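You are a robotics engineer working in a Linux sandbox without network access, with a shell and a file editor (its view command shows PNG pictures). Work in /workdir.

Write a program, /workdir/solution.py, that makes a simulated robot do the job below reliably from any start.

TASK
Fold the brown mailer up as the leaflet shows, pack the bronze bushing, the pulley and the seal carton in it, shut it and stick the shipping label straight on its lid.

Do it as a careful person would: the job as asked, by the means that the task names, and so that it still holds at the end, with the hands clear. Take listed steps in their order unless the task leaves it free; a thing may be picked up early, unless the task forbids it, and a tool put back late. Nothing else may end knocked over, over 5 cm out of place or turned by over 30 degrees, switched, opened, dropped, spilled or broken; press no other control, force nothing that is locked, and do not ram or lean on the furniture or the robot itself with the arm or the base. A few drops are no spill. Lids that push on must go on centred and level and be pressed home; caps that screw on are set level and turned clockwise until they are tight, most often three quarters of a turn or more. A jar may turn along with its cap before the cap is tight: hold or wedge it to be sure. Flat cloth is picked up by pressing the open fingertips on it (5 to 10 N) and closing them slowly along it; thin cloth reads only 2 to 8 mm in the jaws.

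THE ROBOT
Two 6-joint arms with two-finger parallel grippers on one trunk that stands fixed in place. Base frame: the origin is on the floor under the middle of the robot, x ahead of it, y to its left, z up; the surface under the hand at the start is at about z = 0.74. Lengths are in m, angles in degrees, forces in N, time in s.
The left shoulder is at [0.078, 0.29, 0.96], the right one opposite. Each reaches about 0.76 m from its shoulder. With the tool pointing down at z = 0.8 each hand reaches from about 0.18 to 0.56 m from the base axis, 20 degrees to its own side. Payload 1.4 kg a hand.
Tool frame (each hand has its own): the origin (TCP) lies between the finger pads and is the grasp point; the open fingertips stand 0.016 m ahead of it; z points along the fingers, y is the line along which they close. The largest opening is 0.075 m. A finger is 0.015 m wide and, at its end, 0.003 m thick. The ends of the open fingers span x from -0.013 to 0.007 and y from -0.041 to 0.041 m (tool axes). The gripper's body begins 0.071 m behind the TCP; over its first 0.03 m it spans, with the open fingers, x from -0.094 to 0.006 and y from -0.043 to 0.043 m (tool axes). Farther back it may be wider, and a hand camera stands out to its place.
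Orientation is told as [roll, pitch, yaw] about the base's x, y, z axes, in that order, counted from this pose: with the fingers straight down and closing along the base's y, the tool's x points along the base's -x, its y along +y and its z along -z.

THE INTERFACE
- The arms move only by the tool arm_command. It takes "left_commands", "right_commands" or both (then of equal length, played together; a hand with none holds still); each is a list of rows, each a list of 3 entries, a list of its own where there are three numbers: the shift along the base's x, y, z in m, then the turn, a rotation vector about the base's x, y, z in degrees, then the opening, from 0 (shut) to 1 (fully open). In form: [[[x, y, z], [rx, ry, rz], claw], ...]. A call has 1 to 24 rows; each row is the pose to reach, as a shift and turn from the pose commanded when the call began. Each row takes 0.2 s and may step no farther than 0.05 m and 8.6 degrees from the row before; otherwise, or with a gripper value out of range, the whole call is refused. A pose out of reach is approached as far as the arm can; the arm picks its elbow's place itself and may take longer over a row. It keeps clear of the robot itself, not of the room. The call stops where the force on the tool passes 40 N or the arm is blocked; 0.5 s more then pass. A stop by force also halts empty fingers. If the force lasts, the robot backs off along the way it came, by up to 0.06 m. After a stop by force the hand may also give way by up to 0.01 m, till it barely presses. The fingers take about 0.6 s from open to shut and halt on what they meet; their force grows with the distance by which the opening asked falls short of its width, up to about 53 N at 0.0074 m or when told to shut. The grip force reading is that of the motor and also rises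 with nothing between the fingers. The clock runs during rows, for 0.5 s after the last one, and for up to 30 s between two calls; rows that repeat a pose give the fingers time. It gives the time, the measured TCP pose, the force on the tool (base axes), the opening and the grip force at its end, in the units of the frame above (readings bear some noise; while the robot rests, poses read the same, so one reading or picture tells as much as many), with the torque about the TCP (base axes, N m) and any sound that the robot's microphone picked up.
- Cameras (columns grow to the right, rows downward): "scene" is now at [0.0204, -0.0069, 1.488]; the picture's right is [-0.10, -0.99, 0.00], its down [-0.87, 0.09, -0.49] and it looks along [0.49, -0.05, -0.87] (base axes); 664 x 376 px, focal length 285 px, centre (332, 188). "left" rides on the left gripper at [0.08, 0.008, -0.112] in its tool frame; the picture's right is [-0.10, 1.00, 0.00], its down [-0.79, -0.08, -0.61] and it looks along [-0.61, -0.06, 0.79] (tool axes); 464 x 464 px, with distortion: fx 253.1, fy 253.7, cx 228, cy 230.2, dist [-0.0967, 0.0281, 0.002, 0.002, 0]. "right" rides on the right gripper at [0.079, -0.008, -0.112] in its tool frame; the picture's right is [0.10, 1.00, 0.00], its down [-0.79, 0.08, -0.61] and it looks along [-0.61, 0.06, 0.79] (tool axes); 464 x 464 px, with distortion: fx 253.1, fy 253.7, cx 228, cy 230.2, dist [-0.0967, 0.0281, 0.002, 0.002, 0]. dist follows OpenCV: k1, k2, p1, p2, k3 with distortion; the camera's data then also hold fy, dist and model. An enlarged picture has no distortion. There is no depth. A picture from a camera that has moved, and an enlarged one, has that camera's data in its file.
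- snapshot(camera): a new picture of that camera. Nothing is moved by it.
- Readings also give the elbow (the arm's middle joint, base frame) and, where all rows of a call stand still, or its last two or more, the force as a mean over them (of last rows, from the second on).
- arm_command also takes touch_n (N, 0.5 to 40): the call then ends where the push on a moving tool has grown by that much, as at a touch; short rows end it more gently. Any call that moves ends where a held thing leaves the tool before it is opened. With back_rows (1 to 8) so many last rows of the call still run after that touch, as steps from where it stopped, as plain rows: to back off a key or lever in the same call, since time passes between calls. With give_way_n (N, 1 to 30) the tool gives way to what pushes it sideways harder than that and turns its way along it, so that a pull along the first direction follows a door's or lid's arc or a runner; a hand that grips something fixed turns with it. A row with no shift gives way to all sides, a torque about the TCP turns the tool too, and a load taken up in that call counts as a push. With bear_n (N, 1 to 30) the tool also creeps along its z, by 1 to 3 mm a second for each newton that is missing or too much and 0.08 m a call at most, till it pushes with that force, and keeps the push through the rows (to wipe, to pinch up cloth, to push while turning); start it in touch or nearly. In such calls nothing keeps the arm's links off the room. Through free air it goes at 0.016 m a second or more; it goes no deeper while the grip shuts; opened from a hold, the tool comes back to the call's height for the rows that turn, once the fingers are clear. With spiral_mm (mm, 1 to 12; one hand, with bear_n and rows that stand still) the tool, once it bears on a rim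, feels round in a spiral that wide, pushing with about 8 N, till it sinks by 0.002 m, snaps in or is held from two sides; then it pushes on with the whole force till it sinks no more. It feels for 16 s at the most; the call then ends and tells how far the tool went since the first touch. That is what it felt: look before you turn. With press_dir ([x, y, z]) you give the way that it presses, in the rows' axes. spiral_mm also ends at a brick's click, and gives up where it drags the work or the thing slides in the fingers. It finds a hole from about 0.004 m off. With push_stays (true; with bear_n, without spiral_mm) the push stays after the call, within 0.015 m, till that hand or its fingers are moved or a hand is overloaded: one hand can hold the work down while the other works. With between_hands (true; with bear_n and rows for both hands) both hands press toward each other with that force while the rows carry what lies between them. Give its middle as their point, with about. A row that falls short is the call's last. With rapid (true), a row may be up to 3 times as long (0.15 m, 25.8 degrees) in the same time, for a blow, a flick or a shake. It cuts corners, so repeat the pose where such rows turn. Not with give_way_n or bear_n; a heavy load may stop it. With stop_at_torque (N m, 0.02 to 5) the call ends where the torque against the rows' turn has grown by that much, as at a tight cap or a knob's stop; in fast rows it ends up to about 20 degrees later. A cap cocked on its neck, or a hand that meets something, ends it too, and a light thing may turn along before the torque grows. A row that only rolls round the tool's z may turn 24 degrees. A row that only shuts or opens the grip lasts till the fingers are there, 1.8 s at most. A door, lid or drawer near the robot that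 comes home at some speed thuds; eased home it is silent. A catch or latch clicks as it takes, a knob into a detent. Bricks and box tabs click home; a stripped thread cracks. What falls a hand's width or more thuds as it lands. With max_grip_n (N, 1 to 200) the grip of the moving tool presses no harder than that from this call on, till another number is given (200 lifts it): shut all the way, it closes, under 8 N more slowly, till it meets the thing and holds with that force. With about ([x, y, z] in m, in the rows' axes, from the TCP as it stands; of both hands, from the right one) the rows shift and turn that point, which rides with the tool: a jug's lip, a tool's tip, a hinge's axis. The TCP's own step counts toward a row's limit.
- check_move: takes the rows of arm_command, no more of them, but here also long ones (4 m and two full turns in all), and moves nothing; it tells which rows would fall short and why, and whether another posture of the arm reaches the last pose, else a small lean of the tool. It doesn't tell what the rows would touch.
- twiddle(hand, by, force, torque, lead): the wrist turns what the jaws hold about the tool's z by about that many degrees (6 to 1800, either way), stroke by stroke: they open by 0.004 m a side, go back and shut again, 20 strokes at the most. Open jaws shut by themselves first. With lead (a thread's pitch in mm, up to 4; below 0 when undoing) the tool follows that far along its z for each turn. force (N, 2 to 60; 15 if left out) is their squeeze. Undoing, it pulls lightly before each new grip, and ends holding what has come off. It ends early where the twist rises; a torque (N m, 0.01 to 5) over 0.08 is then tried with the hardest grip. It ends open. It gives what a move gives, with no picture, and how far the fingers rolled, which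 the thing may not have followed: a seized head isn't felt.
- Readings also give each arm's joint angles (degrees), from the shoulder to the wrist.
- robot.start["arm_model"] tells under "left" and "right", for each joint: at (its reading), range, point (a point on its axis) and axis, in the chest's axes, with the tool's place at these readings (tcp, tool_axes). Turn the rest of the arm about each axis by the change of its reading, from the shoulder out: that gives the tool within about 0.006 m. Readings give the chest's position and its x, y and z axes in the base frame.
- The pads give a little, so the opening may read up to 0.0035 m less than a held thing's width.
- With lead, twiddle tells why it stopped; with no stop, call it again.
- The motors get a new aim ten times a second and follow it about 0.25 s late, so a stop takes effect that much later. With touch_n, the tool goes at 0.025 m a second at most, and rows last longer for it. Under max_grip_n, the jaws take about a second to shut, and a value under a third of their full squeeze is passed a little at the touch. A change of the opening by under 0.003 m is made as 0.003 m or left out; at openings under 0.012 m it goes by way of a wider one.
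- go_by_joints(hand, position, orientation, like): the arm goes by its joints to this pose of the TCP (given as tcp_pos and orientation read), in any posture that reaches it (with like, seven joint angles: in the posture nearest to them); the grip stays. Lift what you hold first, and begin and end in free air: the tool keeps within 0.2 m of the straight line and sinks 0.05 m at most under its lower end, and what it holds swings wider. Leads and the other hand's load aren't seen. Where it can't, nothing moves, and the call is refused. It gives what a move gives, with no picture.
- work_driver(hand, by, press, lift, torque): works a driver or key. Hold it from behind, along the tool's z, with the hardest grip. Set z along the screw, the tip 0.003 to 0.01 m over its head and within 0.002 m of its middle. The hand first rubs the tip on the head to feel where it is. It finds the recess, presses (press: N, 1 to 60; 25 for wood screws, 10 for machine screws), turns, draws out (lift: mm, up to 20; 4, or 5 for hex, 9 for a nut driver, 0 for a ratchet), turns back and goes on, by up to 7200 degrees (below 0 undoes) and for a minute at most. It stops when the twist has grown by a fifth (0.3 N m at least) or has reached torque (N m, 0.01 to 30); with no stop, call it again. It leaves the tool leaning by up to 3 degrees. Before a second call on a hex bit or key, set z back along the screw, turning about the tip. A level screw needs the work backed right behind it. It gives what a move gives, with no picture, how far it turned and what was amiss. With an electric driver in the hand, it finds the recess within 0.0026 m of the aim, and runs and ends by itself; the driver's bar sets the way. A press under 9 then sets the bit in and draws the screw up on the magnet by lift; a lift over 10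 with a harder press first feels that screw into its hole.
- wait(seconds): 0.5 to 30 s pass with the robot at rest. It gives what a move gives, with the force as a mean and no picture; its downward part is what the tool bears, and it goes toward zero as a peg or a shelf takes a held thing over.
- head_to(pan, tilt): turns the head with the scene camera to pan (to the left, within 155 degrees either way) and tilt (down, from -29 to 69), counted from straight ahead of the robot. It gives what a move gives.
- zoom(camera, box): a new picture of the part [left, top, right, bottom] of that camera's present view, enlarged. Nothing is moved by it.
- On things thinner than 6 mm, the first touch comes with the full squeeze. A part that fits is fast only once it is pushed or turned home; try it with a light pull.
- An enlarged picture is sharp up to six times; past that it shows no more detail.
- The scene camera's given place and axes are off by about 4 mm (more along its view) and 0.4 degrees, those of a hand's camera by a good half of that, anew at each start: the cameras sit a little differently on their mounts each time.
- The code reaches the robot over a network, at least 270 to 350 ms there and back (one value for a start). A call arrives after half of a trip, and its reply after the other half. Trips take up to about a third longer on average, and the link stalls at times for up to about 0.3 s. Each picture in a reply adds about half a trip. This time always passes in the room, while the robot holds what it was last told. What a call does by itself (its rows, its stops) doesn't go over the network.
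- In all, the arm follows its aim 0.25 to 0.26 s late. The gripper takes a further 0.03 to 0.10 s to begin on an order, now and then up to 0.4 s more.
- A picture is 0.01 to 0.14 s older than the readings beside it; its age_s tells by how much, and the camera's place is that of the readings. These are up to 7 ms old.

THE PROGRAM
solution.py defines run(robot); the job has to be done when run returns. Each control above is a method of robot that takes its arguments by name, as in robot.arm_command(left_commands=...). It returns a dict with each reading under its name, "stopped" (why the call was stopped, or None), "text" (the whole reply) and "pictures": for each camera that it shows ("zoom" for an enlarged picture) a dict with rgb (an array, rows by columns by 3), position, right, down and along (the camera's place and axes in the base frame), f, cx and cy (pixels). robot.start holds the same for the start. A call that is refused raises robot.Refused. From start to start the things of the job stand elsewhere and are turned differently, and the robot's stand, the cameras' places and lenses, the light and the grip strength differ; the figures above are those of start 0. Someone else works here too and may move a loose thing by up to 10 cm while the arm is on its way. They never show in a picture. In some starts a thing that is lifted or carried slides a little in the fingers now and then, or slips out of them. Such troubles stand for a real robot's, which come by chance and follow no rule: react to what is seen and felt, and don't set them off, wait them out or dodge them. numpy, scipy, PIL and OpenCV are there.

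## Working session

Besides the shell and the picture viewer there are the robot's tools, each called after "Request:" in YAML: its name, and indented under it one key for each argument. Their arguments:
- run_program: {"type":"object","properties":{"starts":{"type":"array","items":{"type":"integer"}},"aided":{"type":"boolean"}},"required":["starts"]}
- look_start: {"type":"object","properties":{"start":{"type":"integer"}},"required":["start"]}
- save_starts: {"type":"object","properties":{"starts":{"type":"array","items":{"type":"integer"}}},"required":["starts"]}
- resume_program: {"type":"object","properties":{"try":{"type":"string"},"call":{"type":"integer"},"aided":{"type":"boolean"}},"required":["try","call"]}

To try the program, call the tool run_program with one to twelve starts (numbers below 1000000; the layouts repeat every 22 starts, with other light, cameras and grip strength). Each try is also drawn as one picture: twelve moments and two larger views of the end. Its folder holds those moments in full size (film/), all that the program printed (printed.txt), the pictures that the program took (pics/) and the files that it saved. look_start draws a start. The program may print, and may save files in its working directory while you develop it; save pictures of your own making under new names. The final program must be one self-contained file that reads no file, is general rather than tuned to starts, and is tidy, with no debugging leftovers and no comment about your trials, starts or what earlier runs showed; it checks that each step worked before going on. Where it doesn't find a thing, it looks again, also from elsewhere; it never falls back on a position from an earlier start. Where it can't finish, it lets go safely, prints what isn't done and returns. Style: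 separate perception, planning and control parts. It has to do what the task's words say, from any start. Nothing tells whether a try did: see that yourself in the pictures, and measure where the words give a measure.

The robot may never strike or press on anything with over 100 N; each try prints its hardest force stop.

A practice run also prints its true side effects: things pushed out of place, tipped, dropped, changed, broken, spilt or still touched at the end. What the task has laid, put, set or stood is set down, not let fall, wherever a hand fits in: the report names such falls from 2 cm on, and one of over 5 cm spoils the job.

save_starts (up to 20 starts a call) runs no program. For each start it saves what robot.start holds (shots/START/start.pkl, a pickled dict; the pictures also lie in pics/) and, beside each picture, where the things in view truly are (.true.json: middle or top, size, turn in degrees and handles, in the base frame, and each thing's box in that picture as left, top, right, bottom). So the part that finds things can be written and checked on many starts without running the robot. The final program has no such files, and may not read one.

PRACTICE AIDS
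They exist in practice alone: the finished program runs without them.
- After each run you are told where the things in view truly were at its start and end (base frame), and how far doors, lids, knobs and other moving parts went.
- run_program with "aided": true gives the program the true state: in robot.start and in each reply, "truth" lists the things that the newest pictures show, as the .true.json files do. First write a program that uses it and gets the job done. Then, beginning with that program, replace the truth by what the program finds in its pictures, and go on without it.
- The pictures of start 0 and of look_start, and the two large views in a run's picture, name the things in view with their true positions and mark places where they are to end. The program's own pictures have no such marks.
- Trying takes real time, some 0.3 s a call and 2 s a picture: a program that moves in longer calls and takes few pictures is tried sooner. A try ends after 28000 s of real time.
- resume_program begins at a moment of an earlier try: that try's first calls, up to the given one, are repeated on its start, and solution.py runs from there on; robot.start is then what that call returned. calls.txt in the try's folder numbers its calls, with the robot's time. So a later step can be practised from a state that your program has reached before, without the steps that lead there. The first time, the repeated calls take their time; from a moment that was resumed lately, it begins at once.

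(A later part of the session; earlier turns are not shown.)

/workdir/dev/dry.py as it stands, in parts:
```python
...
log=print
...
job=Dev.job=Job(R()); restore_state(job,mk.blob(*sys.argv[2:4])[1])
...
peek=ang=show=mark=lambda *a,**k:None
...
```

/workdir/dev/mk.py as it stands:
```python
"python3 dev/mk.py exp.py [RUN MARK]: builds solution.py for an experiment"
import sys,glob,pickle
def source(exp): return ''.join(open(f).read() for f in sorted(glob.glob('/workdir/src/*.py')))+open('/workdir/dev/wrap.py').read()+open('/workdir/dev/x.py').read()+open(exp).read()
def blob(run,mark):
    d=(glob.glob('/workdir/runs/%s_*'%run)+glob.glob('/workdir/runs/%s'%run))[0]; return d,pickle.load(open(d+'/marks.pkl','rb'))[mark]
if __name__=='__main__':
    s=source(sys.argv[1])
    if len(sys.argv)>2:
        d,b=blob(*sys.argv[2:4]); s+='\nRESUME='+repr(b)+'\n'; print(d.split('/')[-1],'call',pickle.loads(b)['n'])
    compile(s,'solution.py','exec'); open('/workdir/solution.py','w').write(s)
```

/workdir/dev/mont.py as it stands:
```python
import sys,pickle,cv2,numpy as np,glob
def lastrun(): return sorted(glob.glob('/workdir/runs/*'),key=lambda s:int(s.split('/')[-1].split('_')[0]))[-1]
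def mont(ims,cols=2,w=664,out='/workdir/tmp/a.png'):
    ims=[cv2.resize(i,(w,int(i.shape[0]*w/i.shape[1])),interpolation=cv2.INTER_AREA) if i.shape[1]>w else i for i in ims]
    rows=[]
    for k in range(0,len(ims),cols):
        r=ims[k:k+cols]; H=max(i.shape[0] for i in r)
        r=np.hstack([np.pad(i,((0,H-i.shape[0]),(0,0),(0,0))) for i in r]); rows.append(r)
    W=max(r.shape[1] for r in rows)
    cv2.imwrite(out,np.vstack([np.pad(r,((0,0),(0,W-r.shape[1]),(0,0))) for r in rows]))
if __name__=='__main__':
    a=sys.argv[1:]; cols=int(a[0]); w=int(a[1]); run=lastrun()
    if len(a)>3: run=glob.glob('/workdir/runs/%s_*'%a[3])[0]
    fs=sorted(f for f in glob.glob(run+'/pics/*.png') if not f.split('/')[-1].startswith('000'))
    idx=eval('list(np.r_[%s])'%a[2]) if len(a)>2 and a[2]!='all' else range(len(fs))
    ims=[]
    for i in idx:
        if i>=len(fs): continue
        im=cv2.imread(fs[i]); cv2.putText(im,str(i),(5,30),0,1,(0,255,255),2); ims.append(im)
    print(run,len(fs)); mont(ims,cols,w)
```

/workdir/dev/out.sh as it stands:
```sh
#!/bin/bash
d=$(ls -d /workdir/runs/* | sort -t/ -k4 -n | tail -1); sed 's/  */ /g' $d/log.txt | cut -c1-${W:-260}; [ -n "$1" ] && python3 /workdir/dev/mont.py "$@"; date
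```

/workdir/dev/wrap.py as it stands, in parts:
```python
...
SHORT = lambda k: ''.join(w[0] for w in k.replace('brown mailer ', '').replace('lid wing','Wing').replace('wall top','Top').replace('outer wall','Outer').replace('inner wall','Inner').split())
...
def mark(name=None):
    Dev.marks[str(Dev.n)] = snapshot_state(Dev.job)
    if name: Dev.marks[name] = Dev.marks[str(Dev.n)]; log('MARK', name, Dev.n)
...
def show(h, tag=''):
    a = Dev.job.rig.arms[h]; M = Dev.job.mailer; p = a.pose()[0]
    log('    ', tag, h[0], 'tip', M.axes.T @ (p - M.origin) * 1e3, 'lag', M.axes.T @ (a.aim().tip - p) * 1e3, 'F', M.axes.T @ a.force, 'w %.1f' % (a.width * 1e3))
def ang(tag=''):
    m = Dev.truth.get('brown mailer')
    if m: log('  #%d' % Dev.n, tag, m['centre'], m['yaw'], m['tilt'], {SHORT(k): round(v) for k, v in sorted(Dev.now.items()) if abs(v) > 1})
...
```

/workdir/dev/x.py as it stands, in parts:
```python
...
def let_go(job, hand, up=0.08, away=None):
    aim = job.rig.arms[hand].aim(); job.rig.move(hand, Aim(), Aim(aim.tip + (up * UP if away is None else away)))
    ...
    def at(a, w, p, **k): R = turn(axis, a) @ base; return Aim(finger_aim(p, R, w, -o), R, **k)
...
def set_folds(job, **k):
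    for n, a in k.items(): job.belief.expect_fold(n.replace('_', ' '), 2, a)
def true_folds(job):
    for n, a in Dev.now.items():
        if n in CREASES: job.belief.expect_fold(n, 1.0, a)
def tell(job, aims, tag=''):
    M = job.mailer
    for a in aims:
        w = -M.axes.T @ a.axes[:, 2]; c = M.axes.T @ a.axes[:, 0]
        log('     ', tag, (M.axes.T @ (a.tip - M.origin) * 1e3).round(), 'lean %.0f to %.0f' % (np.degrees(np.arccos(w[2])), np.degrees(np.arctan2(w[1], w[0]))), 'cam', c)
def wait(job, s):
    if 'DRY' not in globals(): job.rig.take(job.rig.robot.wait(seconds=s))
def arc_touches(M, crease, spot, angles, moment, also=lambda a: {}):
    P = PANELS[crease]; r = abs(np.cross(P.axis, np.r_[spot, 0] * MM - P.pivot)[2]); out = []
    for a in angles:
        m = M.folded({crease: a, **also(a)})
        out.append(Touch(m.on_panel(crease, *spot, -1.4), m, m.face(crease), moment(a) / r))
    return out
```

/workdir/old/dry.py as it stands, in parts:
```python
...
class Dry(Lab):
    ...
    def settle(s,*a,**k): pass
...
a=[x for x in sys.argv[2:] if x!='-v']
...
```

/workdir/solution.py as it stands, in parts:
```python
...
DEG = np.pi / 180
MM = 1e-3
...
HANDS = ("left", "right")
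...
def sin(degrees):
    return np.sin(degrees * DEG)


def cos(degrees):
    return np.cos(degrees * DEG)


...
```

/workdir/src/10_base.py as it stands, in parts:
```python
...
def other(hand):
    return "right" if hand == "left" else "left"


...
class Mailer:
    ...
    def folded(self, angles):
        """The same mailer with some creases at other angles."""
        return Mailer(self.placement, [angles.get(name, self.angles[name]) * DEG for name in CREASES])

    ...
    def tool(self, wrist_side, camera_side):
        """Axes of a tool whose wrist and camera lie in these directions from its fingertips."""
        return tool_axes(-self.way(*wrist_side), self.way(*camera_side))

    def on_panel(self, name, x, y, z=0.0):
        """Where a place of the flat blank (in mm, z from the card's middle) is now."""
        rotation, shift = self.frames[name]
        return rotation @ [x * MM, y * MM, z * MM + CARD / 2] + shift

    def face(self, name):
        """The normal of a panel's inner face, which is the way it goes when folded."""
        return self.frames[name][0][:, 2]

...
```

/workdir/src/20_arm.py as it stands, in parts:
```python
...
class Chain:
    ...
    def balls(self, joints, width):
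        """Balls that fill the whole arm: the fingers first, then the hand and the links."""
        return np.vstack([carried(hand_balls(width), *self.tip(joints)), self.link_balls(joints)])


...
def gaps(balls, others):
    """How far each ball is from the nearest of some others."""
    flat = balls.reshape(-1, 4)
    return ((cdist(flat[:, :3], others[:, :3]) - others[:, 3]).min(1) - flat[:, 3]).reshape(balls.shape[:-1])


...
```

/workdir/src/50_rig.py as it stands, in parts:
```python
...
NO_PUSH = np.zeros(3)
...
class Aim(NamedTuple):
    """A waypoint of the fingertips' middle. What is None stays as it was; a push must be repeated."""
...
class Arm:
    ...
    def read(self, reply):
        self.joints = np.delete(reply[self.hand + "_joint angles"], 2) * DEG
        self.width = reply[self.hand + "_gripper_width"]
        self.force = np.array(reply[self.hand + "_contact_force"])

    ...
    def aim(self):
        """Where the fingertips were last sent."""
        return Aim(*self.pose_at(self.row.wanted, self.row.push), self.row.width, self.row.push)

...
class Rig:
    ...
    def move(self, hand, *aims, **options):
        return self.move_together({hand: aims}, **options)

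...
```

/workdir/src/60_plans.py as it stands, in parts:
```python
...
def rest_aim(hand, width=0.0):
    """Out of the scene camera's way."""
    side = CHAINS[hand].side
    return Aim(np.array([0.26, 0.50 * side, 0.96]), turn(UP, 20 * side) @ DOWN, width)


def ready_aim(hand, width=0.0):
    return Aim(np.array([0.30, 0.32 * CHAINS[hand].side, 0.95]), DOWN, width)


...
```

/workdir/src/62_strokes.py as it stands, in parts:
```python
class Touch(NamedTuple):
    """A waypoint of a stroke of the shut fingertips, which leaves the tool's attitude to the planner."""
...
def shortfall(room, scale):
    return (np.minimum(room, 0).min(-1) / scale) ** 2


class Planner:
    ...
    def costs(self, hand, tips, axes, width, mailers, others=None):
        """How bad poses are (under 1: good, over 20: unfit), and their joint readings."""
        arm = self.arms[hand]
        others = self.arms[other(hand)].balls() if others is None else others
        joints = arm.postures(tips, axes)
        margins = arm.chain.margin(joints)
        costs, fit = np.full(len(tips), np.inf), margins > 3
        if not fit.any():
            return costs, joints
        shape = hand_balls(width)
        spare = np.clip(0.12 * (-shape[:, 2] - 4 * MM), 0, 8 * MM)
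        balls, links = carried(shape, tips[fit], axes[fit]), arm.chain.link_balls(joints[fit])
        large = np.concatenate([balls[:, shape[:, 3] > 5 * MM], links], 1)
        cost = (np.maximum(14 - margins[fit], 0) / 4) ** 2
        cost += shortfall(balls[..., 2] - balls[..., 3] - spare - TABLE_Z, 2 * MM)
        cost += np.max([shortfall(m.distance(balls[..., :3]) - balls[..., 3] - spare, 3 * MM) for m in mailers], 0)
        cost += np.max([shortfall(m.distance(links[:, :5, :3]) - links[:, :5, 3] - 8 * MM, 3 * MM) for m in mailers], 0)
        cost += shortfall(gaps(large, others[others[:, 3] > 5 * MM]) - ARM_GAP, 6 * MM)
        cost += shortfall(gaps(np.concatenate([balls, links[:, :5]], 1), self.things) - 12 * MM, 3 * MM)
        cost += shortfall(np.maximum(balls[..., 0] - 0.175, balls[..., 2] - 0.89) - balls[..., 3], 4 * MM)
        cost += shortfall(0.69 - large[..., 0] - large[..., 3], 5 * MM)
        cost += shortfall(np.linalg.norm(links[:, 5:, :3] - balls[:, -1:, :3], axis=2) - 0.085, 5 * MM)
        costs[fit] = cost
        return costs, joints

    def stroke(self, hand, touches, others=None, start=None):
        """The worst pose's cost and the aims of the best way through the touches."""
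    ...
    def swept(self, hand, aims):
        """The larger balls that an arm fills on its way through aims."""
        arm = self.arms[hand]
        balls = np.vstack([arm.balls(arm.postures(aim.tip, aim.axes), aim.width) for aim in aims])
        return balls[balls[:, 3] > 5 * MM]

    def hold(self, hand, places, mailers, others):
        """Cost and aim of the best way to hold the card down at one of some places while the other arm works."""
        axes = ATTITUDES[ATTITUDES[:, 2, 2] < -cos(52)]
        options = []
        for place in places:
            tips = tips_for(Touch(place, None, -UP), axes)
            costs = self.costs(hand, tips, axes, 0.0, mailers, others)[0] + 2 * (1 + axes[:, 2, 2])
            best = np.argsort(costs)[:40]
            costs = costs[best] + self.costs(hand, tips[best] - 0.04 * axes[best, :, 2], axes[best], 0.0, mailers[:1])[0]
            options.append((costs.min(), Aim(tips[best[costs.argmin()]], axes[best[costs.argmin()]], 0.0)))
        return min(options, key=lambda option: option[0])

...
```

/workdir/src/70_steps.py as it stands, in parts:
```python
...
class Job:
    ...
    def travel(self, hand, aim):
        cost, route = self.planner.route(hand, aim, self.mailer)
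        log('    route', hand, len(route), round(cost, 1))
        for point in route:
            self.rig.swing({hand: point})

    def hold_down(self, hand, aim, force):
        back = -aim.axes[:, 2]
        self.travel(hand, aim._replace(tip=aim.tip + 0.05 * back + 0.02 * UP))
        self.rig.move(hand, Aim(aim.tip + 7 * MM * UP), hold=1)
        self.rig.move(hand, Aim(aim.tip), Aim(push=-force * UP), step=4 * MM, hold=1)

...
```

```bash
cd /workdir && python3 dev/mk.py dev/e10.py 030 tuck
```

```text
030_start5 call 80
```

Request:
resume_program:
  try: "030_start5"
  call: 80
  aided: true

```text
start 5: the program ran to its end; ended at 310 s after 36 calls; force stops 0; side effects: none; picture: runs/035_start5/film.png
truly, at the start (base frame, m): brown mailer middle [0.353, 0.16, 0.741], turned -91.0 degrees; bronze bushing middle [0.293, 0.471, 0.749], turned 61.0 degrees; brown mailer inside top [0.357, 0.16, 0.743], turned -91.0 degrees; pulley middle [0.457, 0.446, 0.748], turned 45.0 degrees; seal carton middle [0.604, 0.357, 0.748], turned 109.0 degrees; shipping label middle [0.375, -0.267, 0.815], turned -94.0 degrees; label feeder middle [0.423, -0.27, 0.777], turned -94.0 degrees; brown mailer left front ear middle [0.274, 0.275, 0.741], turned to -0.0 degrees (shut 90.0, open 0.0); brown mailer left outer wall middle [0.356, 0.285, 0.741], turned to -0.0 degrees (shut 90.0, open 0.0); brown mailer left wall top middle [0.357, 0.32, 0.741], turned to -0.0 degrees (shut 90.0, open 0.0); brown mailer left inner wall middle [0.358, 0.354, 0.741], turned to -0.0 degrees (shut 90.0, open 0.0); brown mailer front wall middle [0.27, 0.162, 0.741], turned to 0.0 degrees (shut 90.0, open 0.0); brown mailer left back ear middle [0.437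, 0.271, 0.741], turned to 0.0 degrees (shut 90.0, open 0.0); brown mailer back wall middle [0.436, 0.158, 0.741], turned to -0.0 degrees (shut 90.0, open 0.0); brown mailer right front ear middle [0.269, 0.05, 0.741], turned to -0.0 degrees (shut 90.0, open 0.0); brown mailer left lid wing middle [0.52, 0.261, 0.741], turned to 0.0 degrees (shut 90.0, open 0.0)
truly, at the end (base frame, m): brown mailer middle [0.393, 0.051, 0.742], turned 2.0 degrees; bronze bushing middle [0.293, 0.471, 0.749], turned 61.0 degrees; brown mailer inside top [0.393, 0.055, 0.743], turned 2.0 degrees; pulley middle [0.457, 0.446, 0.748], turned 45.0 degrees; seal carton middle [0.604, 0.357, 0.748], turned 109.0 degrees; shipping label middle [0.375, -0.267, 0.815], turned -94.0 degrees; brown mailer tuck flap middle [0.386, 0.292, 0.751], turned to 20.6 degrees (shut 90.0, open 0.0); label feeder middle [0.423, -0.27, 0.777], turned -94.0 degrees; brown mailer left lid wing middle [0.283, 0.212, 0.742], turned to 0.1 degrees (shut 90.0, open 0.0); brown mailer lid middle [0.388, 0.216, 0.742], turned to -0.0 degrees (shut 90.0, open 0.0); brown mailer left back ear middle [0.278, 0.129, 0.742], turned to 0.2 degrees (shut 90.0, open 0.0); brown mailer back wall middle [0.391, 0.134, 0.742], turned to 0.0 degrees (shut 90.0, open 0.0); brown mailer right lid wing middle [0.493, 0.219, 0.742], turned to 0.1 degrees (shut 90.0, open 0.0); brown mailer left outer wall middle [0.268, 0.047, 0.742], turned to 0.0 degrees (shut 90.0, open 0.0); brown mailer left wall top middle [0.234, 0.046, 0.742], turned to 0.0 degrees (shut 90.0, open 0.0); brown mailer right back ear middle [0.503, 0.136, 0.742], turned to 0.1 degrees (shut 90.0, open 0.0)
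truly, parts that move: brown mailer left front ear turns from 90 (shut) to 0 (open) degrees: -0 at the start, -78.9 to 0.1 on the way, -45.3 at the end; brown mailer left outer wall turns from 90 (shut) to 0 (open) degrees: -0 at the start, -0 to 0.1 on the way, 0 at the end; brown mailer left wall top turns from 90 (shut) to 0 (open) degrees: -0 at the start, -0 to -0 on the way, 0 at the end; brown mailer left inner wall turns from 90 (shut) to 0 (open) degrees: -0 at the start, -0 to -0 on the way, 0 at the end; brown mailer front wall turns from 90 (shut) to 0 (open) degrees: 0 at the start, 0 to 161.5 on the way, 96.9 at the end; brown mailer left back ear turns from 90 (shut) to 0 (open) degrees: 0 at the start, 0 to 0.2 on the way, 0.2 at the end; brown mailer back wall turns from 90 (shut) to 0 (open) degrees: -0 at the start, -0 to -0 on the way, 0 at the end; brown mailer right front ear turns from 90 (shut) to 0 (open) degrees: -0 at the start, -78.9 to 0.1 on the way, -45.3 at the end
```

```bash
cd /workdir && dev/out.sh 3 520 0:10 | grep -v lean
```

```text
 hover l tip [-42.8 -82.7 5. ] lag [ 2.8 -0.4 1.9] F [-3.7 4.7 3. ] w 74.7
 pressed l tip [-46.7 -82.9 6.6] lag [ 6.7 -0.2 -5.8] F [-2.4 5. 26.9] w 74.3
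 pinched l tip [-45.7 -86.2 6.2] lag [ 5.7 3.1 -5.4] F [-1.4 2.4 28.2] w 64.0
 #88 lifted [0.396, 0.044, 0.741] 2.0 0 {'fw': 42}
 l tip [-44. -76.2 26.6] lag [ 4. 1.3 -2.4] F [-0.9 -1.8 24.1] w 58.9
 #91 rest [0.393, 0.051, 0.742] 1.0 0 {'fw': 17}
 route left 1 0.0
 #93 pic1 scene fit 0.84 [403.6 50.5] 1.3 {'fw': 16}
MARK pinched 93
stroke 0.7129639775743069 1.3727409839630127
hold 3.472866408956707e-05 3.0497632026672363
 route left 1 0.0
 route right 1 0.0
 r tip [ 41.9 -133.7 5. ] lag [-0.4 -1.3 1. ] F [-1.5 -0.7 1.6] w 0.0
 #100 [0.393, 0.051, 0.742] 1.0 0 {'fw': 41}
 r tip [ 39. -96.2 32.1] lag [ 2.8 9.8 11.1] F [ 1.7 -3. -3.6] w 0.0
 #102 [0.393, 0.051, 0.741] 1.0 0 {'fw': 138, 'lfe': -6, 'rfe': -6}
 r tip [ 40.8 -12.1 34.3] lag [ 0.9 6.5 -2.2] F [-3.9 -7.3 6.8] w 0.0
MARK over 102
 #103 [0.393, 0.051, 0.741] 2.0 0 {'fw': 147, 'lfe': -27, 'rfe': -27}
 r tip [41.9 -8.7 29.2] lag [-0.1 3.1 2.9] F [-2.8 -8.9 13.7] w 0.0
 #104 [0.393, 0.051, 0.741] 2.0 0 {'fw': 159, 'lfe': -71, 'rfe': -71}
 r tip [42.2 -3.6 21.1] lag [-0.5 -1.9 11. ] F [-2.1 -6.7 9.1] w 0.0
 #105 [0.393, 0.051, 0.741] 2.0 0 {'fw': 161, 'lfe': -76, 'rfe': -76}
 r tip [42.2 -3. 20.3] lag [-0.4 -2.6 11.8] F [-0.5 -8.2 14.6] w 0.0
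 #106 [0.393, 0.051, 0.741] 2.0 0 {'fw': 161, 'lfe': -78, 'rfe': -78}
 r tip [42.2 -2.9 19.6] lag [-0.5 -2.7 12.5] F [ 0.2 -8.9 16.3] w 0.0
 #107 [0.393, 0.051, 0.741] 2.0 0 {'fw': 161, 'lfe': -79, 'rfe': -79}
 r tip [43. -2.1 20.6] lag [-1.3 -3.5 11.4] F [ -2.7 -13.4 20. ] w 0.0
 #108 [0.393, 0.051, 0.741] 2.0 0 {'fw': 162, 'lfe': -79, 'rfe': -79}
 r tip [42.6 -2.3 20.1] lag [-0.8 -3.3 12. ] F [ -1.6 -12.7 19.4] w 0.0
 #111 [0.393, 0.051, 0.741] 2.0 0 {'fw': 97, 'lfe': -45, 'rfe': -45}
 route left 1 0.0
 route right 1 0.0
 #116 [0.393, 0.051, 0.742] 2.0 0 {'tf': 21}
MARK front 116
calls 116 real 120 s
/workdir/runs/035_start5 6
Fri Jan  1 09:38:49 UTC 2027
```

View /workdir/tmp/a.png

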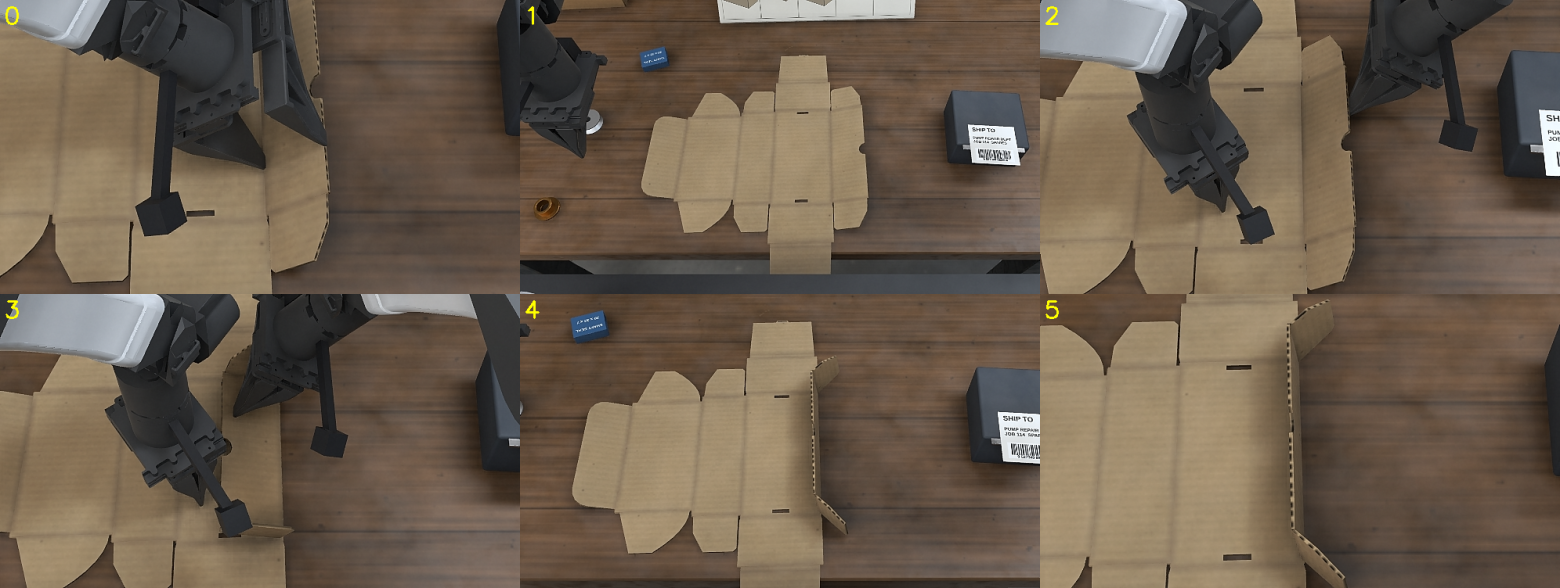

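```bash
cd /workdir && cat >> dev/x.py <<'E'
def touch_on(M, name, spot, folds, force=0):
    m = M.folded(folds); return Touch(m.on_panel(name, *spot, -1.4), m, m.face(name), force)
def home(job):
    for h in HANDS: job.travel(h, ready_aim(h))
E
cat > dev/e11.py <<'E'
def exp(job):
    rig=job.rig; P=job.planner; set_folds(job,front_wall=97,left_front_ear=-45,right_front_ear=-45,tuck_flap=21); M=job.mailer; X=-30
    T=[Touch(M.at(X,292,6),M,back=0.06),Touch(M.at(X,292,6),M),Touch(M.at(X,260,6),M.folded({'back wall':3}))]
    T+=[touch_on(M,'tuck flap',(X,250),{'back wall':a,'lid':.45*a},0.3) for a in (10,20,30)]
    T+=[touch_on(M,'lid',(X,165),{'back wall':42,'lid':12},0.7)]
    T+=arc_touches(M,'back wall',(X,106),[55,70,90,110,130,140,150,158],lambda a:0.003*(0.45*a+3),lambda a:{'lid':min(0,100-a)})
    c,aims=P.stroke('left',T,P.swept('right',[rest_aim('right')])); log('stroke',c); tell(job,aims[::3]+aims[-1:])
    c,hold=P.hold('right',[M.at(x,y,2.8) for x in (-50,50) for y in (-30,-20,-10)],[t.mailer for t in T[9::2]+T[-1:]],P.swept('left',aims)); log('hold',c); tell(job,[hold])
    job.hold_down('right',hold,20)
    h='left'; job.travel(h,aims[0]); rig.move(h,aims[1],hold=2); rig.settle(h)
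    rig.move(h,*aims[2:8],step=10*MM,hold=1); ang(); show(h); peek(0,50,50,.18)
    rig.move(h,*aims[8:12],step=8*MM,hold=1); ang(); show(h); peek(0,50,50,.18); mark('over')
    rig.move(h,*[a._replace(push=f*t.toward) for a,t,f in zip(aims[12:],T[12:],(10,18,20))],step=8*MM,hold=2); ang(); show(h)
    wait(job,4); ang(); show(h); wait(job,4); ang(); show(h)
    peek(0,30,50,.18)
    rig.move(h,*[a._replace(push=NO_PUSH) for a in aims[:6:-1]],step=15*MM); a=rig.arms[h].aim(); rig.move(h,Aim(a.tip-0.06*a.axes[:,2])); ang()
    true_folds(job); job.let_go('right'); home(job)
    peek(0,30,50,.2); peek(0,0,30,.12); ang(); true_folds(job); mark('back')
E
python3 dev/dry.py dev/e11.py 035 front;  python3 dev/mk.py dev/e11.py 035 front
```

```text
stroke 0.2457786756302692
       [-54. 322.  52.] lean 39 to 131 cam [-0.4 -0.9  0.3]
       [-29. 244.  51.] lean 61 to 114 cam [-0.5 -0.6  0.6]
       [-26. 132.  79.] lean 67 to 101 cam [-0.9 -0.3  0.4]
       [-27.  55.  53.] lean 58 to 94 cam [-1.  -0.2  0.2]
       [-28.  10.  39.] lean 58 to 94 cam [-1.  -0.2  0.2]
       [-29.   0.  25.] lean 58 to 94 cam [-1.  -0.2  0.2]
hold 11.26824827013574
       [-50. -28.   5.] lean 50 to -84 cam [-1.  -0.   0.1]
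    route right 1 0.0
   ! 119 ['right'] 7 rows gap 350 margin 41 low 12 [array([ 27.3,  50.9, 107.4,   2.8,  43.6,  37.1])]
    route left 1 0.0
   ! 122 ['left'] 35 rows gap 123 margin 23 low 9 [array([ -0.2,  45.4, 117.9,  13.9,  33.4,  40.2])]
   ! 124 ['left'] 6 rows gap 37 margin 35 low 15 [array([ 15.1,  47. , 120.5, -11.1,  38.6,  47.6])]
   ! 125 ['left'] 17 rows gap 37 margin 31 low 16 [array([ -0.2,  45.4, 117.9,  13.9,  33.5,  40.2])]
   ! 127 ['right'] 10 rows gap 174 margin 39 low 13 [array([ 20.8,  39.6, 108.8,  18.5,  40.7,  28.2])]
    route left 1 0.0
    route right 1 0.0
ok 129
035_start5 call 116
```

```bash
cd /workdir && python3 - <<'E'
p='/workdir/src/62_strokes.py'; s=open(p).read()
s=s.replace('''    return (np.minimum(room, 0).min(-1) / scale) ** 2''','''    """A cost that grows with the room that is missing, at the worst place and at all of them."""
    missing = (np.minimum(room, 0) / scale) ** 2
    return 0.7 * missing.max(-1) + 0.3 * missing.sum(-1)''')
open(p,'w').write(s)
E
cat >> dev/x.py <<'E'
def back_wall(job, hold_s=5):
    rig=job.rig; P=job.planner; M=job.mailer; X=20
    T=[Touch(M.at(X,292,6),M,back=0.06),Touch(M.at(X,292,6),M),Touch(M.at(X,260,6),M.folded({'back wall':3}))]
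    T+=[touch_on(M,'tuck flap',(X,250),{'back wall':a,'lid':.45*a},0.3) for a in (10,20,30)]
    T+=[touch_on(M,'lid',(X,165),{'back wall':42,'lid':12},0.7)]
    T+=arc_touches(M,'back wall',(X,106),[55,70,90,110,130,140,150,158],lambda a:0.003*(0.45*a+3),lambda a:{'lid':min(0,90-a),'tuck flap':np.interp(a,[70,90],[20,0])})
    c,aims=P.stroke('left',T,P.swept('right',[rest_aim('right')])); log('stroke',c); tell(job,aims[::4]+aims[-1:])
    hold=Aim(M.at(-40,-24,4),M.tool((0,-sin(33),cos(33)),(-1,0,0)),0.0)
    job.hold_down('right',hold,20)
    h='left'; job.travel(h,aims[0]); rig.move(h,aims[1],hold=2); rig.settle(h)
    rig.move(h,*aims[2:8],step=10*MM,hold=1); ang(); show(h)
    rig.move(h,*aims[8:12],step=8*MM,hold=1); ang(); show(h); peek(0,50,50,.18); mark('over')
    rig.move(h,*[a._replace(push=f*t.toward) for a,t,f in zip(aims[12:],T[12:],(10,18,20))],step=8*MM,hold=2); ang(); show(h)
    wait(job,hold_s); ang(); show(h)
    peek(0,30,50,.18)
    rig.move(h,*[a._replace(push=NO_PUSH) for a in aims[:6:-1]],step=15*MM); a=rig.arms[h].aim(); rig.move(h,Aim(a.tip-0.10*a.axes[:,2])); ang()
    true_folds(job); job.let_go('right'); home(job)
    peek(0,30,50,.2); ang(); true_folds(job); mark('back')
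def front_wall(job, hold_s=4):
    rig=job.rig; P=job.planner; M=job.mailer; a0=M.angles['front wall']
    T=arc_touches(M,'front wall',(40,-106),[a0+8,40,55,70,90,110,130,140,150,158],lambda a:0.003*(0.45*a+3))
    T=[Touch(M.at(40,-135,6),M,back=0.06),Touch(M.at(40,-135,6),M),Touch(M.at(40,-108,8),T[0].mailer)]+T
    c,aims=P.stroke('right',T,P.swept('left',[rest_aim('left')])); log('stroke',c); tell(job,aims[::6])
    c,hold=P.hold('left',[M.at(x,y,2.8) for x in (-70,-45) for y in (22,30)],[t.mailer for t in T[3::3]+T[-1:]],P.swept('right',aims)); log('hold',c); tell(job,[hold])
    job.hold_down('left',hold,20)
    h='right'; job.travel(h,aims[0]); rig.move(h,aims[1],hold=2); rig.settle(h)
    rig.move(h,*aims[2:10],step=8*MM,hold=1); ang(); show(h); mark('over2')
    rig.move(h,*[a._replace(push=f*t.toward) for a,t,f in zip(aims[10:],T[10:],(10,18,20))],step=8*MM,hold=2); ang(); show(h)
    wait(job,hold_s); ang(); show(h); peek(0,0,30,.15)
    rig.move(h,*[a._replace(push=NO_PUSH) for a in aims[:4:-1]],step=15*MM); a=rig.arms[h].aim(); rig.move(h,Aim(a.tip-0.06*a.axes[:,2])); ang()
    true_folds(job); job.let_go('left'); home(job)
    peek(0,30,50,.2); peek(0,0,30,.12); ang(); true_folds(job); mark('front')
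E
cat > dev/e11.py <<'E'
def exp(job):
    set_folds(job,tuck_flap=21); back_wall(job)
    if 'DRY' in globals(): set_folds(job,back_wall=90,lid=-35,left_back_ear=-40,right_back_ear=-40)
    front_wall(job)
E
python3 dev/dry.py dev/e11.py 035 pinched;  python3 dev/mk.py dev/e11.py 035 pinched
```

```text
stroke 1.189188516807758
       [-13. 323.  45.] lean 50 to 139 cam [-0.8 -0.6 -0.2]
       [ 25. 226.  95.] lean 70 to 121 cam [-0.8 -0.5  0.1]
       [24. 74. 49.] lean 67 to 101 cam [-1.  -0.2  0.1]
       [23. 11. 40.] lean 67 to 101 cam [-1.  -0.2  0.1]
       [22.  1. 26.] lean 67 to 101 cam [-1.  -0.2  0.1]
    route right 1 0.0
    route left 1 0.0
   ! 101 ['left'] 6 rows gap 41 margin 31 low 7 [array([ 12.1,  54.2, 116.3, -29.1,  34.6,  54.6])]
   ! 102 ['left'] 15 rows gap 41 margin 25 low 8 [array([ -0.9,  49.2, 114. ,  -3.2,  26.9,  32.8])]
    route left 1 0.0
    route right 1 0.0
stroke 1.1273242113448467
       [  29. -167.   55.] lean 35 to -111 cam [-0.9  0.3 -0. ]
       [ 44. -77.  49.] lean 35 to -111 cam [-0.8  0.6  0.2]
       [43. -2. 24.] lean 35 to -111 cam [-0.8  0.6  0.2]
hold 13.667662563805187
       [-67.  30.   4.] lean 27 to 176 cam [0.7 0.6 0.4]
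    route left 2 0.0
    route right 1 0.0
    route left 2 0.0
    route right 1 0.0
ok 120
035_start5 call 93
```

```bash
cd /workdir && sed -i 's/balls\[..., 3\] - spare - TABLE_Z, 2 \* MM)/balls[..., 3] - 2 * spare - TABLE_Z, 3 * MM)/; s|cost = (np.maximum(14 - margins\[fit\], 0) / 4) \*\* 2|cost = (np.maximum(14 - margins[fit], 0) / 4) ** 2 + 0.5 * (1 + axes[fit, 2, 2])|' src/62_strokes.py && sed -i 's/ + 2 \* (1 + axes\[:, 2, 2\])$//' src/62_strokes.py && python3 dev/mk.py dev/e11.py 035 pinched
```

```text
035_start5 call 93
```

Request:
resume_program:
  try: "035_start5"
  call: 93
  aided: true

```text
start 5: the program ran to its end; ended at 311 s after 24 calls; force stops 0; side effects: mp box is still touched; picture: runs/036_start5/film.png
truly, at the start (base frame, m): brown mailer middle [0.353, 0.16, 0.741], turned -91.0 degrees; bronze bushing middle [0.293, 0.471, 0.749], turned 61.0 degrees; brown mailer inside top [0.357, 0.16, 0.743], turned -91.0 degrees; pulley middle [0.457, 0.446, 0.748], turned 45.0 degrees; seal carton middle [0.604, 0.357, 0.748], turned 109.0 degrees; shipping label middle [0.375, -0.267, 0.815], turned -94.0 degrees; label feeder middle [0.423, -0.27, 0.777], turned -94.0 degrees; brown mailer left front ear middle [0.274, 0.275, 0.741], turned to -0.0 degrees (shut 90.0, open 0.0); brown mailer left outer wall middle [0.356, 0.285, 0.741], turned to -0.0 degrees (shut 90.0, open 0.0); brown mailer left wall top middle [0.357, 0.32, 0.741], turned to -0.0 degrees (shut 90.0, open 0.0); brown mailer left inner wall middle [0.358, 0.354, 0.741], turned to -0.0 degrees (shut 90.0, open 0.0); brown mailer front wall middle [0.27, 0.162, 0.741], turned to 0.0 degrees (shut 90.0, open 0.0); brown mailer left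 back ear middle [0.437, 0.271, 0.741], turned to 0.0 degrees (shut 90.0, open 0.0); brown mailer back wall middle [0.436, 0.158, 0.741], turned to -0.0 degrees (shut 90.0, open 0.0); brown mailer right front ear middle [0.269, 0.05, 0.741], turned to -0.0 degrees (shut 90.0, open 0.0); brown mailer left lid wing middle [0.52, 0.261, 0.741], turned to 0.0 degrees (shut 90.0, open 0.0)
truly, at the end (base frame, m): brown mailer middle [0.392, 0.058, 0.741], turned 4.0 degrees; bronze bushing middle [0.293, 0.471, 0.749], turned 61.0 degrees; brown mailer inside top [0.392, 0.062, 0.743], turned 4.0 degrees; pulley middle [0.457, 0.446, 0.748], turned 45.0 degrees; seal carton middle [0.604, 0.357, 0.748], turned 109.0 degrees; shipping label middle [0.375, -0.267, 0.815], turned -94.0 degrees; brown mailer left outer wall middle [0.267, 0.05, 0.742], turned to 0.0 degrees (shut 90.0, open 0.0); brown mailer left back ear middle [0.282, 0.117, 0.772], turned to -43.4 degrees (shut 90.0, open 0.0); brown mailer back wall middle [0.389, 0.108, 0.773], turned to 91.4 degrees (shut 90.0, open 0.0); brown mailer left wall top middle [0.233, 0.047, 0.742], turned to 0.0 degrees (shut 90.0, open 0.0); brown mailer left front ear middle [0.285, -0.03, 0.75], turned to 0.1 degrees (shut 90.0, open 0.0); brown mailer left lid wing middle [0.283, 0.122, 0.849], turned to -0.1 degrees (shut 90.0, open 0.0); brown mailer left inner wall middle [0.199, 0.045, 0.742], turned to 0.0 degrees (shut 90.0, open 0.0); brown mailer front wall middle [0.397, -0.023, 0.751], turned to 17.3 degrees (shut 90.0, open 0.0); brown mailer lid middle [0.388, 0.129, 0.85], turned to -27.1 degrees (shut 90.0, open 0.0); brown mailer right back ear middle [0.494, 0.131, 0.772], turned to -43.5 degrees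 (shut 90.0, open 0.0)
truly, parts that move: brown mailer left front ear turns from 90 (shut) to 0 (open) degrees: -0 at the start, -0 to 0.1 on the way, 0.1 at the end; brown mailer left outer wall turns from 90 (shut) to 0 (open) degrees: -0 at the start, -0 to 0.1 on the way, 0 at the end; brown mailer left wall top turns from 90 (shut) to 0 (open) degrees: -0 at the start, -0 to -0 on the way, 0 at the end; brown mailer left inner wall turns from 90 (shut) to 0 (open) degrees: -0 at the start, -0 to -0 on the way, 0 at the end; brown mailer front wall turns from 90 (shut) to 0 (open) degrees: 0 at the start, 0 to 42.4 on the way, 17.3 at the end; brown mailer left back ear turns from 90 (shut) to 0 (open) degrees: 0 at the start, -77.6 to 0.2 on the way, -43.4 at the end; brown mailer back wall turns from 90 (shut) to 0 (open) degrees: -0 at the start, -0 to 161 on the way, 91.4 at the end; brown mailer right front ear turns from 90 (shut) to 0 (open) degrees: -0 at the start, -0 to 0.1 on the way, 0.1 at the end
```

```bash
cd /workdir && dev/out.sh 3 520 0:10 | grep -v route
```

```text
stroke 1.5156621387315217
 [ -3. 311. 58.] lean 31 to 144 cam [-0.9 -0.3 -0.3]
 [ 25. 226. 95.] lean 70 to 121 cam [-0.8 -0.5 0.1]
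 [24. 75. 50.] lean 52 to 106 cam [-1. -0.3 0. ]
 [24. 11. 39.] lean 52 to 106 cam [-1. -0.3 0. ]
 [23. 1. 25.] lean 52 to 106 cam [-1. -0.3 0. ]
 #101 [0.393, 0.051, 0.741] 1.0 0 {'bw': 49, 'fw': 17, 'tf': 22}
 l tip [31.7 95.9 45.2] lag [-7.5 -9.7 -3.2] F [-1.6 5.8 3.9] w 0.0
 #102 [0.393, 0.051, 0.741] 1.0 0 {'bw': 124, 'fw': 17, 'l': -11}
 l tip [31.7 19.7 53. ] lag [-7.2 -0.9 -8.7] F [-2.6 5.5 6.5] w 0.0
MARK over 103
 #104 [0.393, 0.051, 0.741] 1.0 0 {'bw': 152, 'fw': 17, 'lbe': -43, 'l': -44, 'rbe': -43}
 l tip [32.4 0.5 32.8] lag [-8.9 0.6 -7.6] F [-1.2 8.9 20.6] w 0.0
 #105 [0.393, 0.05, 0.741] 1.0 0 {'bw': 161, 'fw': 17, 'lbe': -78, 'l': -53, 'rbe': -78}
 l tip [33. -3. 24.9] lag [-9.5 4.1 0.3] F [-1. 6.1 17.3] w 0.0
 #108 [0.393, 0.051, 0.741] 1.0 0 {'bw': 151, 'fw': 17, 'lbe': -53, 'l': -50, 'tf': 36}
 #112 [0.392, 0.058, 0.741] 4.0 0 {'bw': 92, 'lbe': -43, 'l': -27, 'rbe': -44, 'tf': 20}
MARK back 112
stroke 1.2010019438618462
 [ 29. -167. 55.] lean 35 to -111 cam [-0.9 0.3 -0. ]
 [ 44. -77. 49.] lean 35 to -111 cam [-0.8 0.6 0.2]
 [43. -2. 24.] lean 35 to -111 cam [-0.8 0.6 0.2]
hold 26.030489336384704
 [-69. 18. 5.] lean 43 to 151 cam [ 0.4 0.9 -0.1]
 #116 EXTRA {'left hand out of reach, approached as far as the arm can': "row 5 (row 5: the arm would meet the robot's body; short by 0.007 m and 2.0 degrees)"}
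ne 1265, in hold_down
 self.rig.move(hand, Aim(aim.tip), Aim(push=-force * UP), step=4 * MM, hold=1)
 ~~~~~~~~~~~~~^^^^^^^^^^^^^^^^^^^^^^^^^^^^^^^^^^^^^^^^^^^^^^^^^^^^^^^^^^^^^^^^
 File "solution.py", line 896, in move
 return self.move_together({hand: aims}, **options)
 ~~~~~~~~~~~~~~~~~~^^^^^^^^^^^^^^^^^^^^^^^^^
 File "solution.py", line 893, in move_together
 return self.play({hand: rows[hand][1:] for hand in paths}, hold, **options)
 ~~~~~~~~~^^^^^^^^^^^^^^^^^^^^^^^^^^^^^^^^^^^^^^^^^^^^^^^^^^^^^^^^^^^
 File "solution.py", line 1309, in play
 try: return _play(s, rows, hold, **o)
 ~~~~~^^^^^^^^^^^^^^^^^^^^
 File "solution.py", line 860, in play
 raise Stopped(trouble)
<run_path>.Stopped: left hand out of reach, approached as far as the arm can: row 5 (row 5: the arm would meet the robot's body; short by 0.007 m and 2.0 degrees)

 #116 failed [0.392, 0.058, 0.741] 4.0 0 {'bw': 91, 'fw': 17, 'lbe': -43, 'l': -27, 'rbe': -44}
calls 117 real 77 s
/workdir/runs/036_start5 5
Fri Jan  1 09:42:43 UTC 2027
```

View /workdir/tmp/a.png

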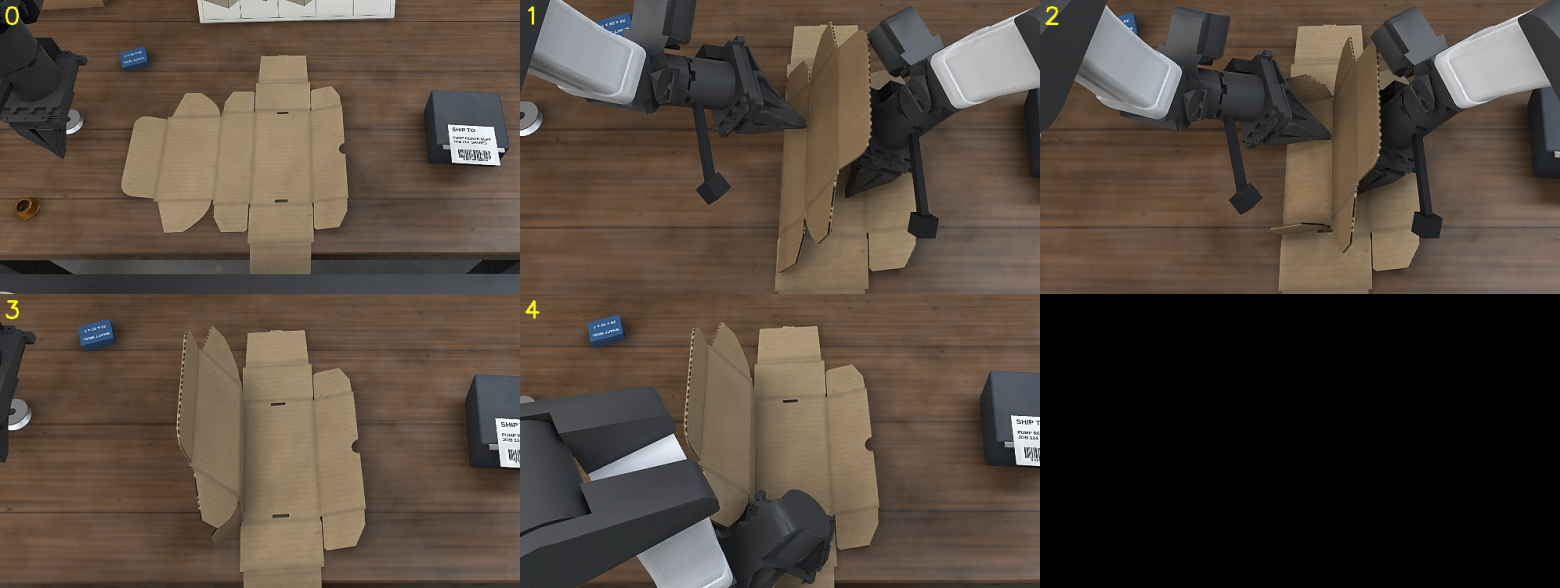

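```bash
cd /workdir && python3 - <<'E'
p='/workdir/src/62_strokes.py'; s=open(p).read()
s=s.replace('''        cost += shortfall(gaps(np.concatenate([balls, links[:, :5]], 1), self.things) - 12 * MM, 3 * MM)
        cost += shortfall(np.maximum(balls[..., 0] - 0.175, balls[..., 2] - 0.89) - balls[..., 3], 4 * MM)
''','''        cost += shortfall(gaps(forward, self.things) - 12 * MM, 3 * MM)
        cost += shortfall(np.maximum(forward[..., 0] - 0.18, forward[..., 2] - 0.895) - forward[..., 3], 4 * MM)
''').replace('''        large = np.concatenate([balls[:, shape[:, 3] > 5 * MM], links], 1)
''','''        large = np.concatenate([balls[:, shape[:, 3] > 5 * MM], links], 1)
        forward = np.concatenate([balls, links[:, :5]], 1)
''')
open(p,'w').write(s)
E
cat >> dev/x.py <<'E'
def ear_touches(M, side, end, top=168, r=36, z=12):
    sx = -1 if side == 'left' else 1; sy = -1 if end == 'front' else 1; name = '%s %s ear' % (side, end); a0 = M.angles[name]
    spot = (sx * (90 + r), sy * (51.7 + z))
    T = arc_touches(M, name, spot, np.linspace(a0, top, int((top - a0) / 24) + 2), lambda a: 0.001 * (0.45 * max(a, 0) + 6))
    p = T[0].place - 0.009 * T[0].toward
    return name, [Touch(p, M, T[0].toward, back=0.07), Touch(p, M, T[0].toward)] + T
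E
cat > dev/e12.py <<'E'
def exp(job):
    P=job.planner
    for lid in (-27,-47):
      set_folds(job,front_wall=91,back_wall=91,lid=lid,tuck_flap=20,left_front_ear=-43,right_front_ear=-43,left_back_ear=-43,right_back_ear=-43)
      for place in ((.40,.05,0),(.39,.03,-45),(.38,.03,-90)):
        job.belief.mean[[0,1,5]]=place[0],place[1],place[2]*DEG; M=job.mailer; out=[]
        for side in HANDS:
          for end in ('front','back'):
            name,T=ear_touches(M,side,end)
            out.append(SHORT(name)+' '+'/'.join('%.0f'%P.stroke(h,T,P.swept(other(h),[rest_aim(other(h))]))[0] for h in HANDS))
        log(lid,place,*out)
E
python3 dev/dry.py dev/e12.py 036 back
```

```text
-27 (0.4, 0.05, 0) lfe 2/4 lbe 14/22 rfe 15/17 rbe 16/19
-27 (0.39, 0.03, -45) lfe 1/6 lbe 4/10 rfe 18/10 rbe 14/7
-27 (0.38, 0.03, -90) lfe 2/20 lbe 6/15 rfe 8/2 rbe 15/3
-47 (0.4, 0.05, 0) lfe 2/0 lbe 12/21 rfe 12/14 rbe 12/19
-47 (0.39, 0.03, -45) lfe 1/4 lbe 4/10 rfe 14/4 rbe 16/7
-47 (0.38, 0.03, -90) lfe 1/17 lbe 6/15 rfe 5/2 rbe 15/3
ok 112
```

```bash
cd /workdir && cat > dev/e12.py <<'E'
def exp(job):
    rig=job.rig; P=job.planner; set_folds(job,front_wall=96,left_front_ear=-45,right_front_ear=-45,tuck_flap=21); M=job.mailer; h='left'
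    name,T=ear_touches(M.folded({'front wall':92}),'left','front',top=165)
    c,aims=P.stroke(h,T,P.swept('right',[rest_aim('right')])); log('stroke',c); tell(job,aims[1::2]+aims[-1:])
    c,hold=P.hold('right',[M.at(x,y,2.8) for x in (60,125) for y in (0,30)],[M],P.swept(h,aims)); log('hold',c); tell(job,[hold])
    job.hold_down('right',hold,15)
    job.travel(h,aims[0]); rig.move(h,aims[1],hold=2); rig.settle(h); show(h)
    rig.move(h,*aims[2:7],step=8*MM,hold=1); ang(); show(h); peek(-80,-40,30,.1)
    for f,t in ((2.3,0),(4,0),(4,10),(4,20),(8,20)):
        rig.move(h,*aims[7:],Aim(push=f*T[-1].toward),step=8*MM,hold=2); ang((f,t)); show(h)
        if t: wait(job,t); ang()
        if f==4 and t==0: peek(-80,-40,30,.1)
        rig.move(h,*[a._replace(push=NO_PUSH) for a in aims[:5:-1]],step=12*MM,hold=1); ang('rest'); mark()
    a=rig.arms[h].aim(); rig.move(h,Aim(a.tip-0.07*a.axes[:,2])); true_folds(job); job.let_go('right'); home(job); peek(-80,-40,30,.1); ang()
E
python3 dev/dry.py dev/e12.py 035 front;  python3 dev/mk.py dev/e12.py 035 front
```

```text
stroke 0.31819989374289126
       [-104.  -90.   14.] lean 18 to 19 cam [-0.3  1.  -0. ]
       [-121.  -73.   13.] lean 9 to -86 cam [0.  1.  0.2]
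       [-126.  -44.   12.] lean 9 to -86 cam [0.3 0.9 0.1]
       [-109.  -21.   11.] lean 13 to -171 cam [0.6 0.8 0.2]
       [-79. -21.  12.] lean 24 to 124 cam [ 0.6  0.8 -0.1]
       [-56. -38.  11.] lean 42 to 99 cam [ 0.8  0.5 -0.3]
       [-56. -38.  11.] lean 42 to 99 cam [ 0.8  0.5 -0.3]
hold 218.94316493144512
       [124.   3.   5.] lean 39 to -91 cam [-0.8  0.5  0.4]
    route right 1 0.1
   ! 119 ['right'] 6 rows gap 297 margin 35 low 9 [array([23.6, 81.4, 36.9, 46.3, 54.1, 65.9])]
    route left 2 27.3
   ! 121 ['left'] 8 rows gap 8 margin 13 low 136 [array([ 42.8,  51.9,  66.3,  69.4,  65.5, -29.3])]
   ! 122 ['left'] 4 rows gap -19 margin 20 low 79 [array([ 50. ,  62. ,  61.3,  67. ,  74.2, -22.2])]
   ! 123 ['left'] 19 rows gap -14 margin 22 low 61 [array([ 64.6,  48.9,  91.9,  53.5, 105.1, -59.4])]
   ! 134 ['left'] 4 rows gap 11 margin 21 low 77 [array([ 66.9,  43.8,  83.7,  67.2, 104.6, -57.1])]
   ! 135 ['right'] 9 rows gap 11 margin 35 low 11 [array([19.9, 69.1, 45.1, 52.2, 52.5, 61.5])]
    route left 1 0.0
    route right 1 0.1
ok 137
035_start5 call 116
```

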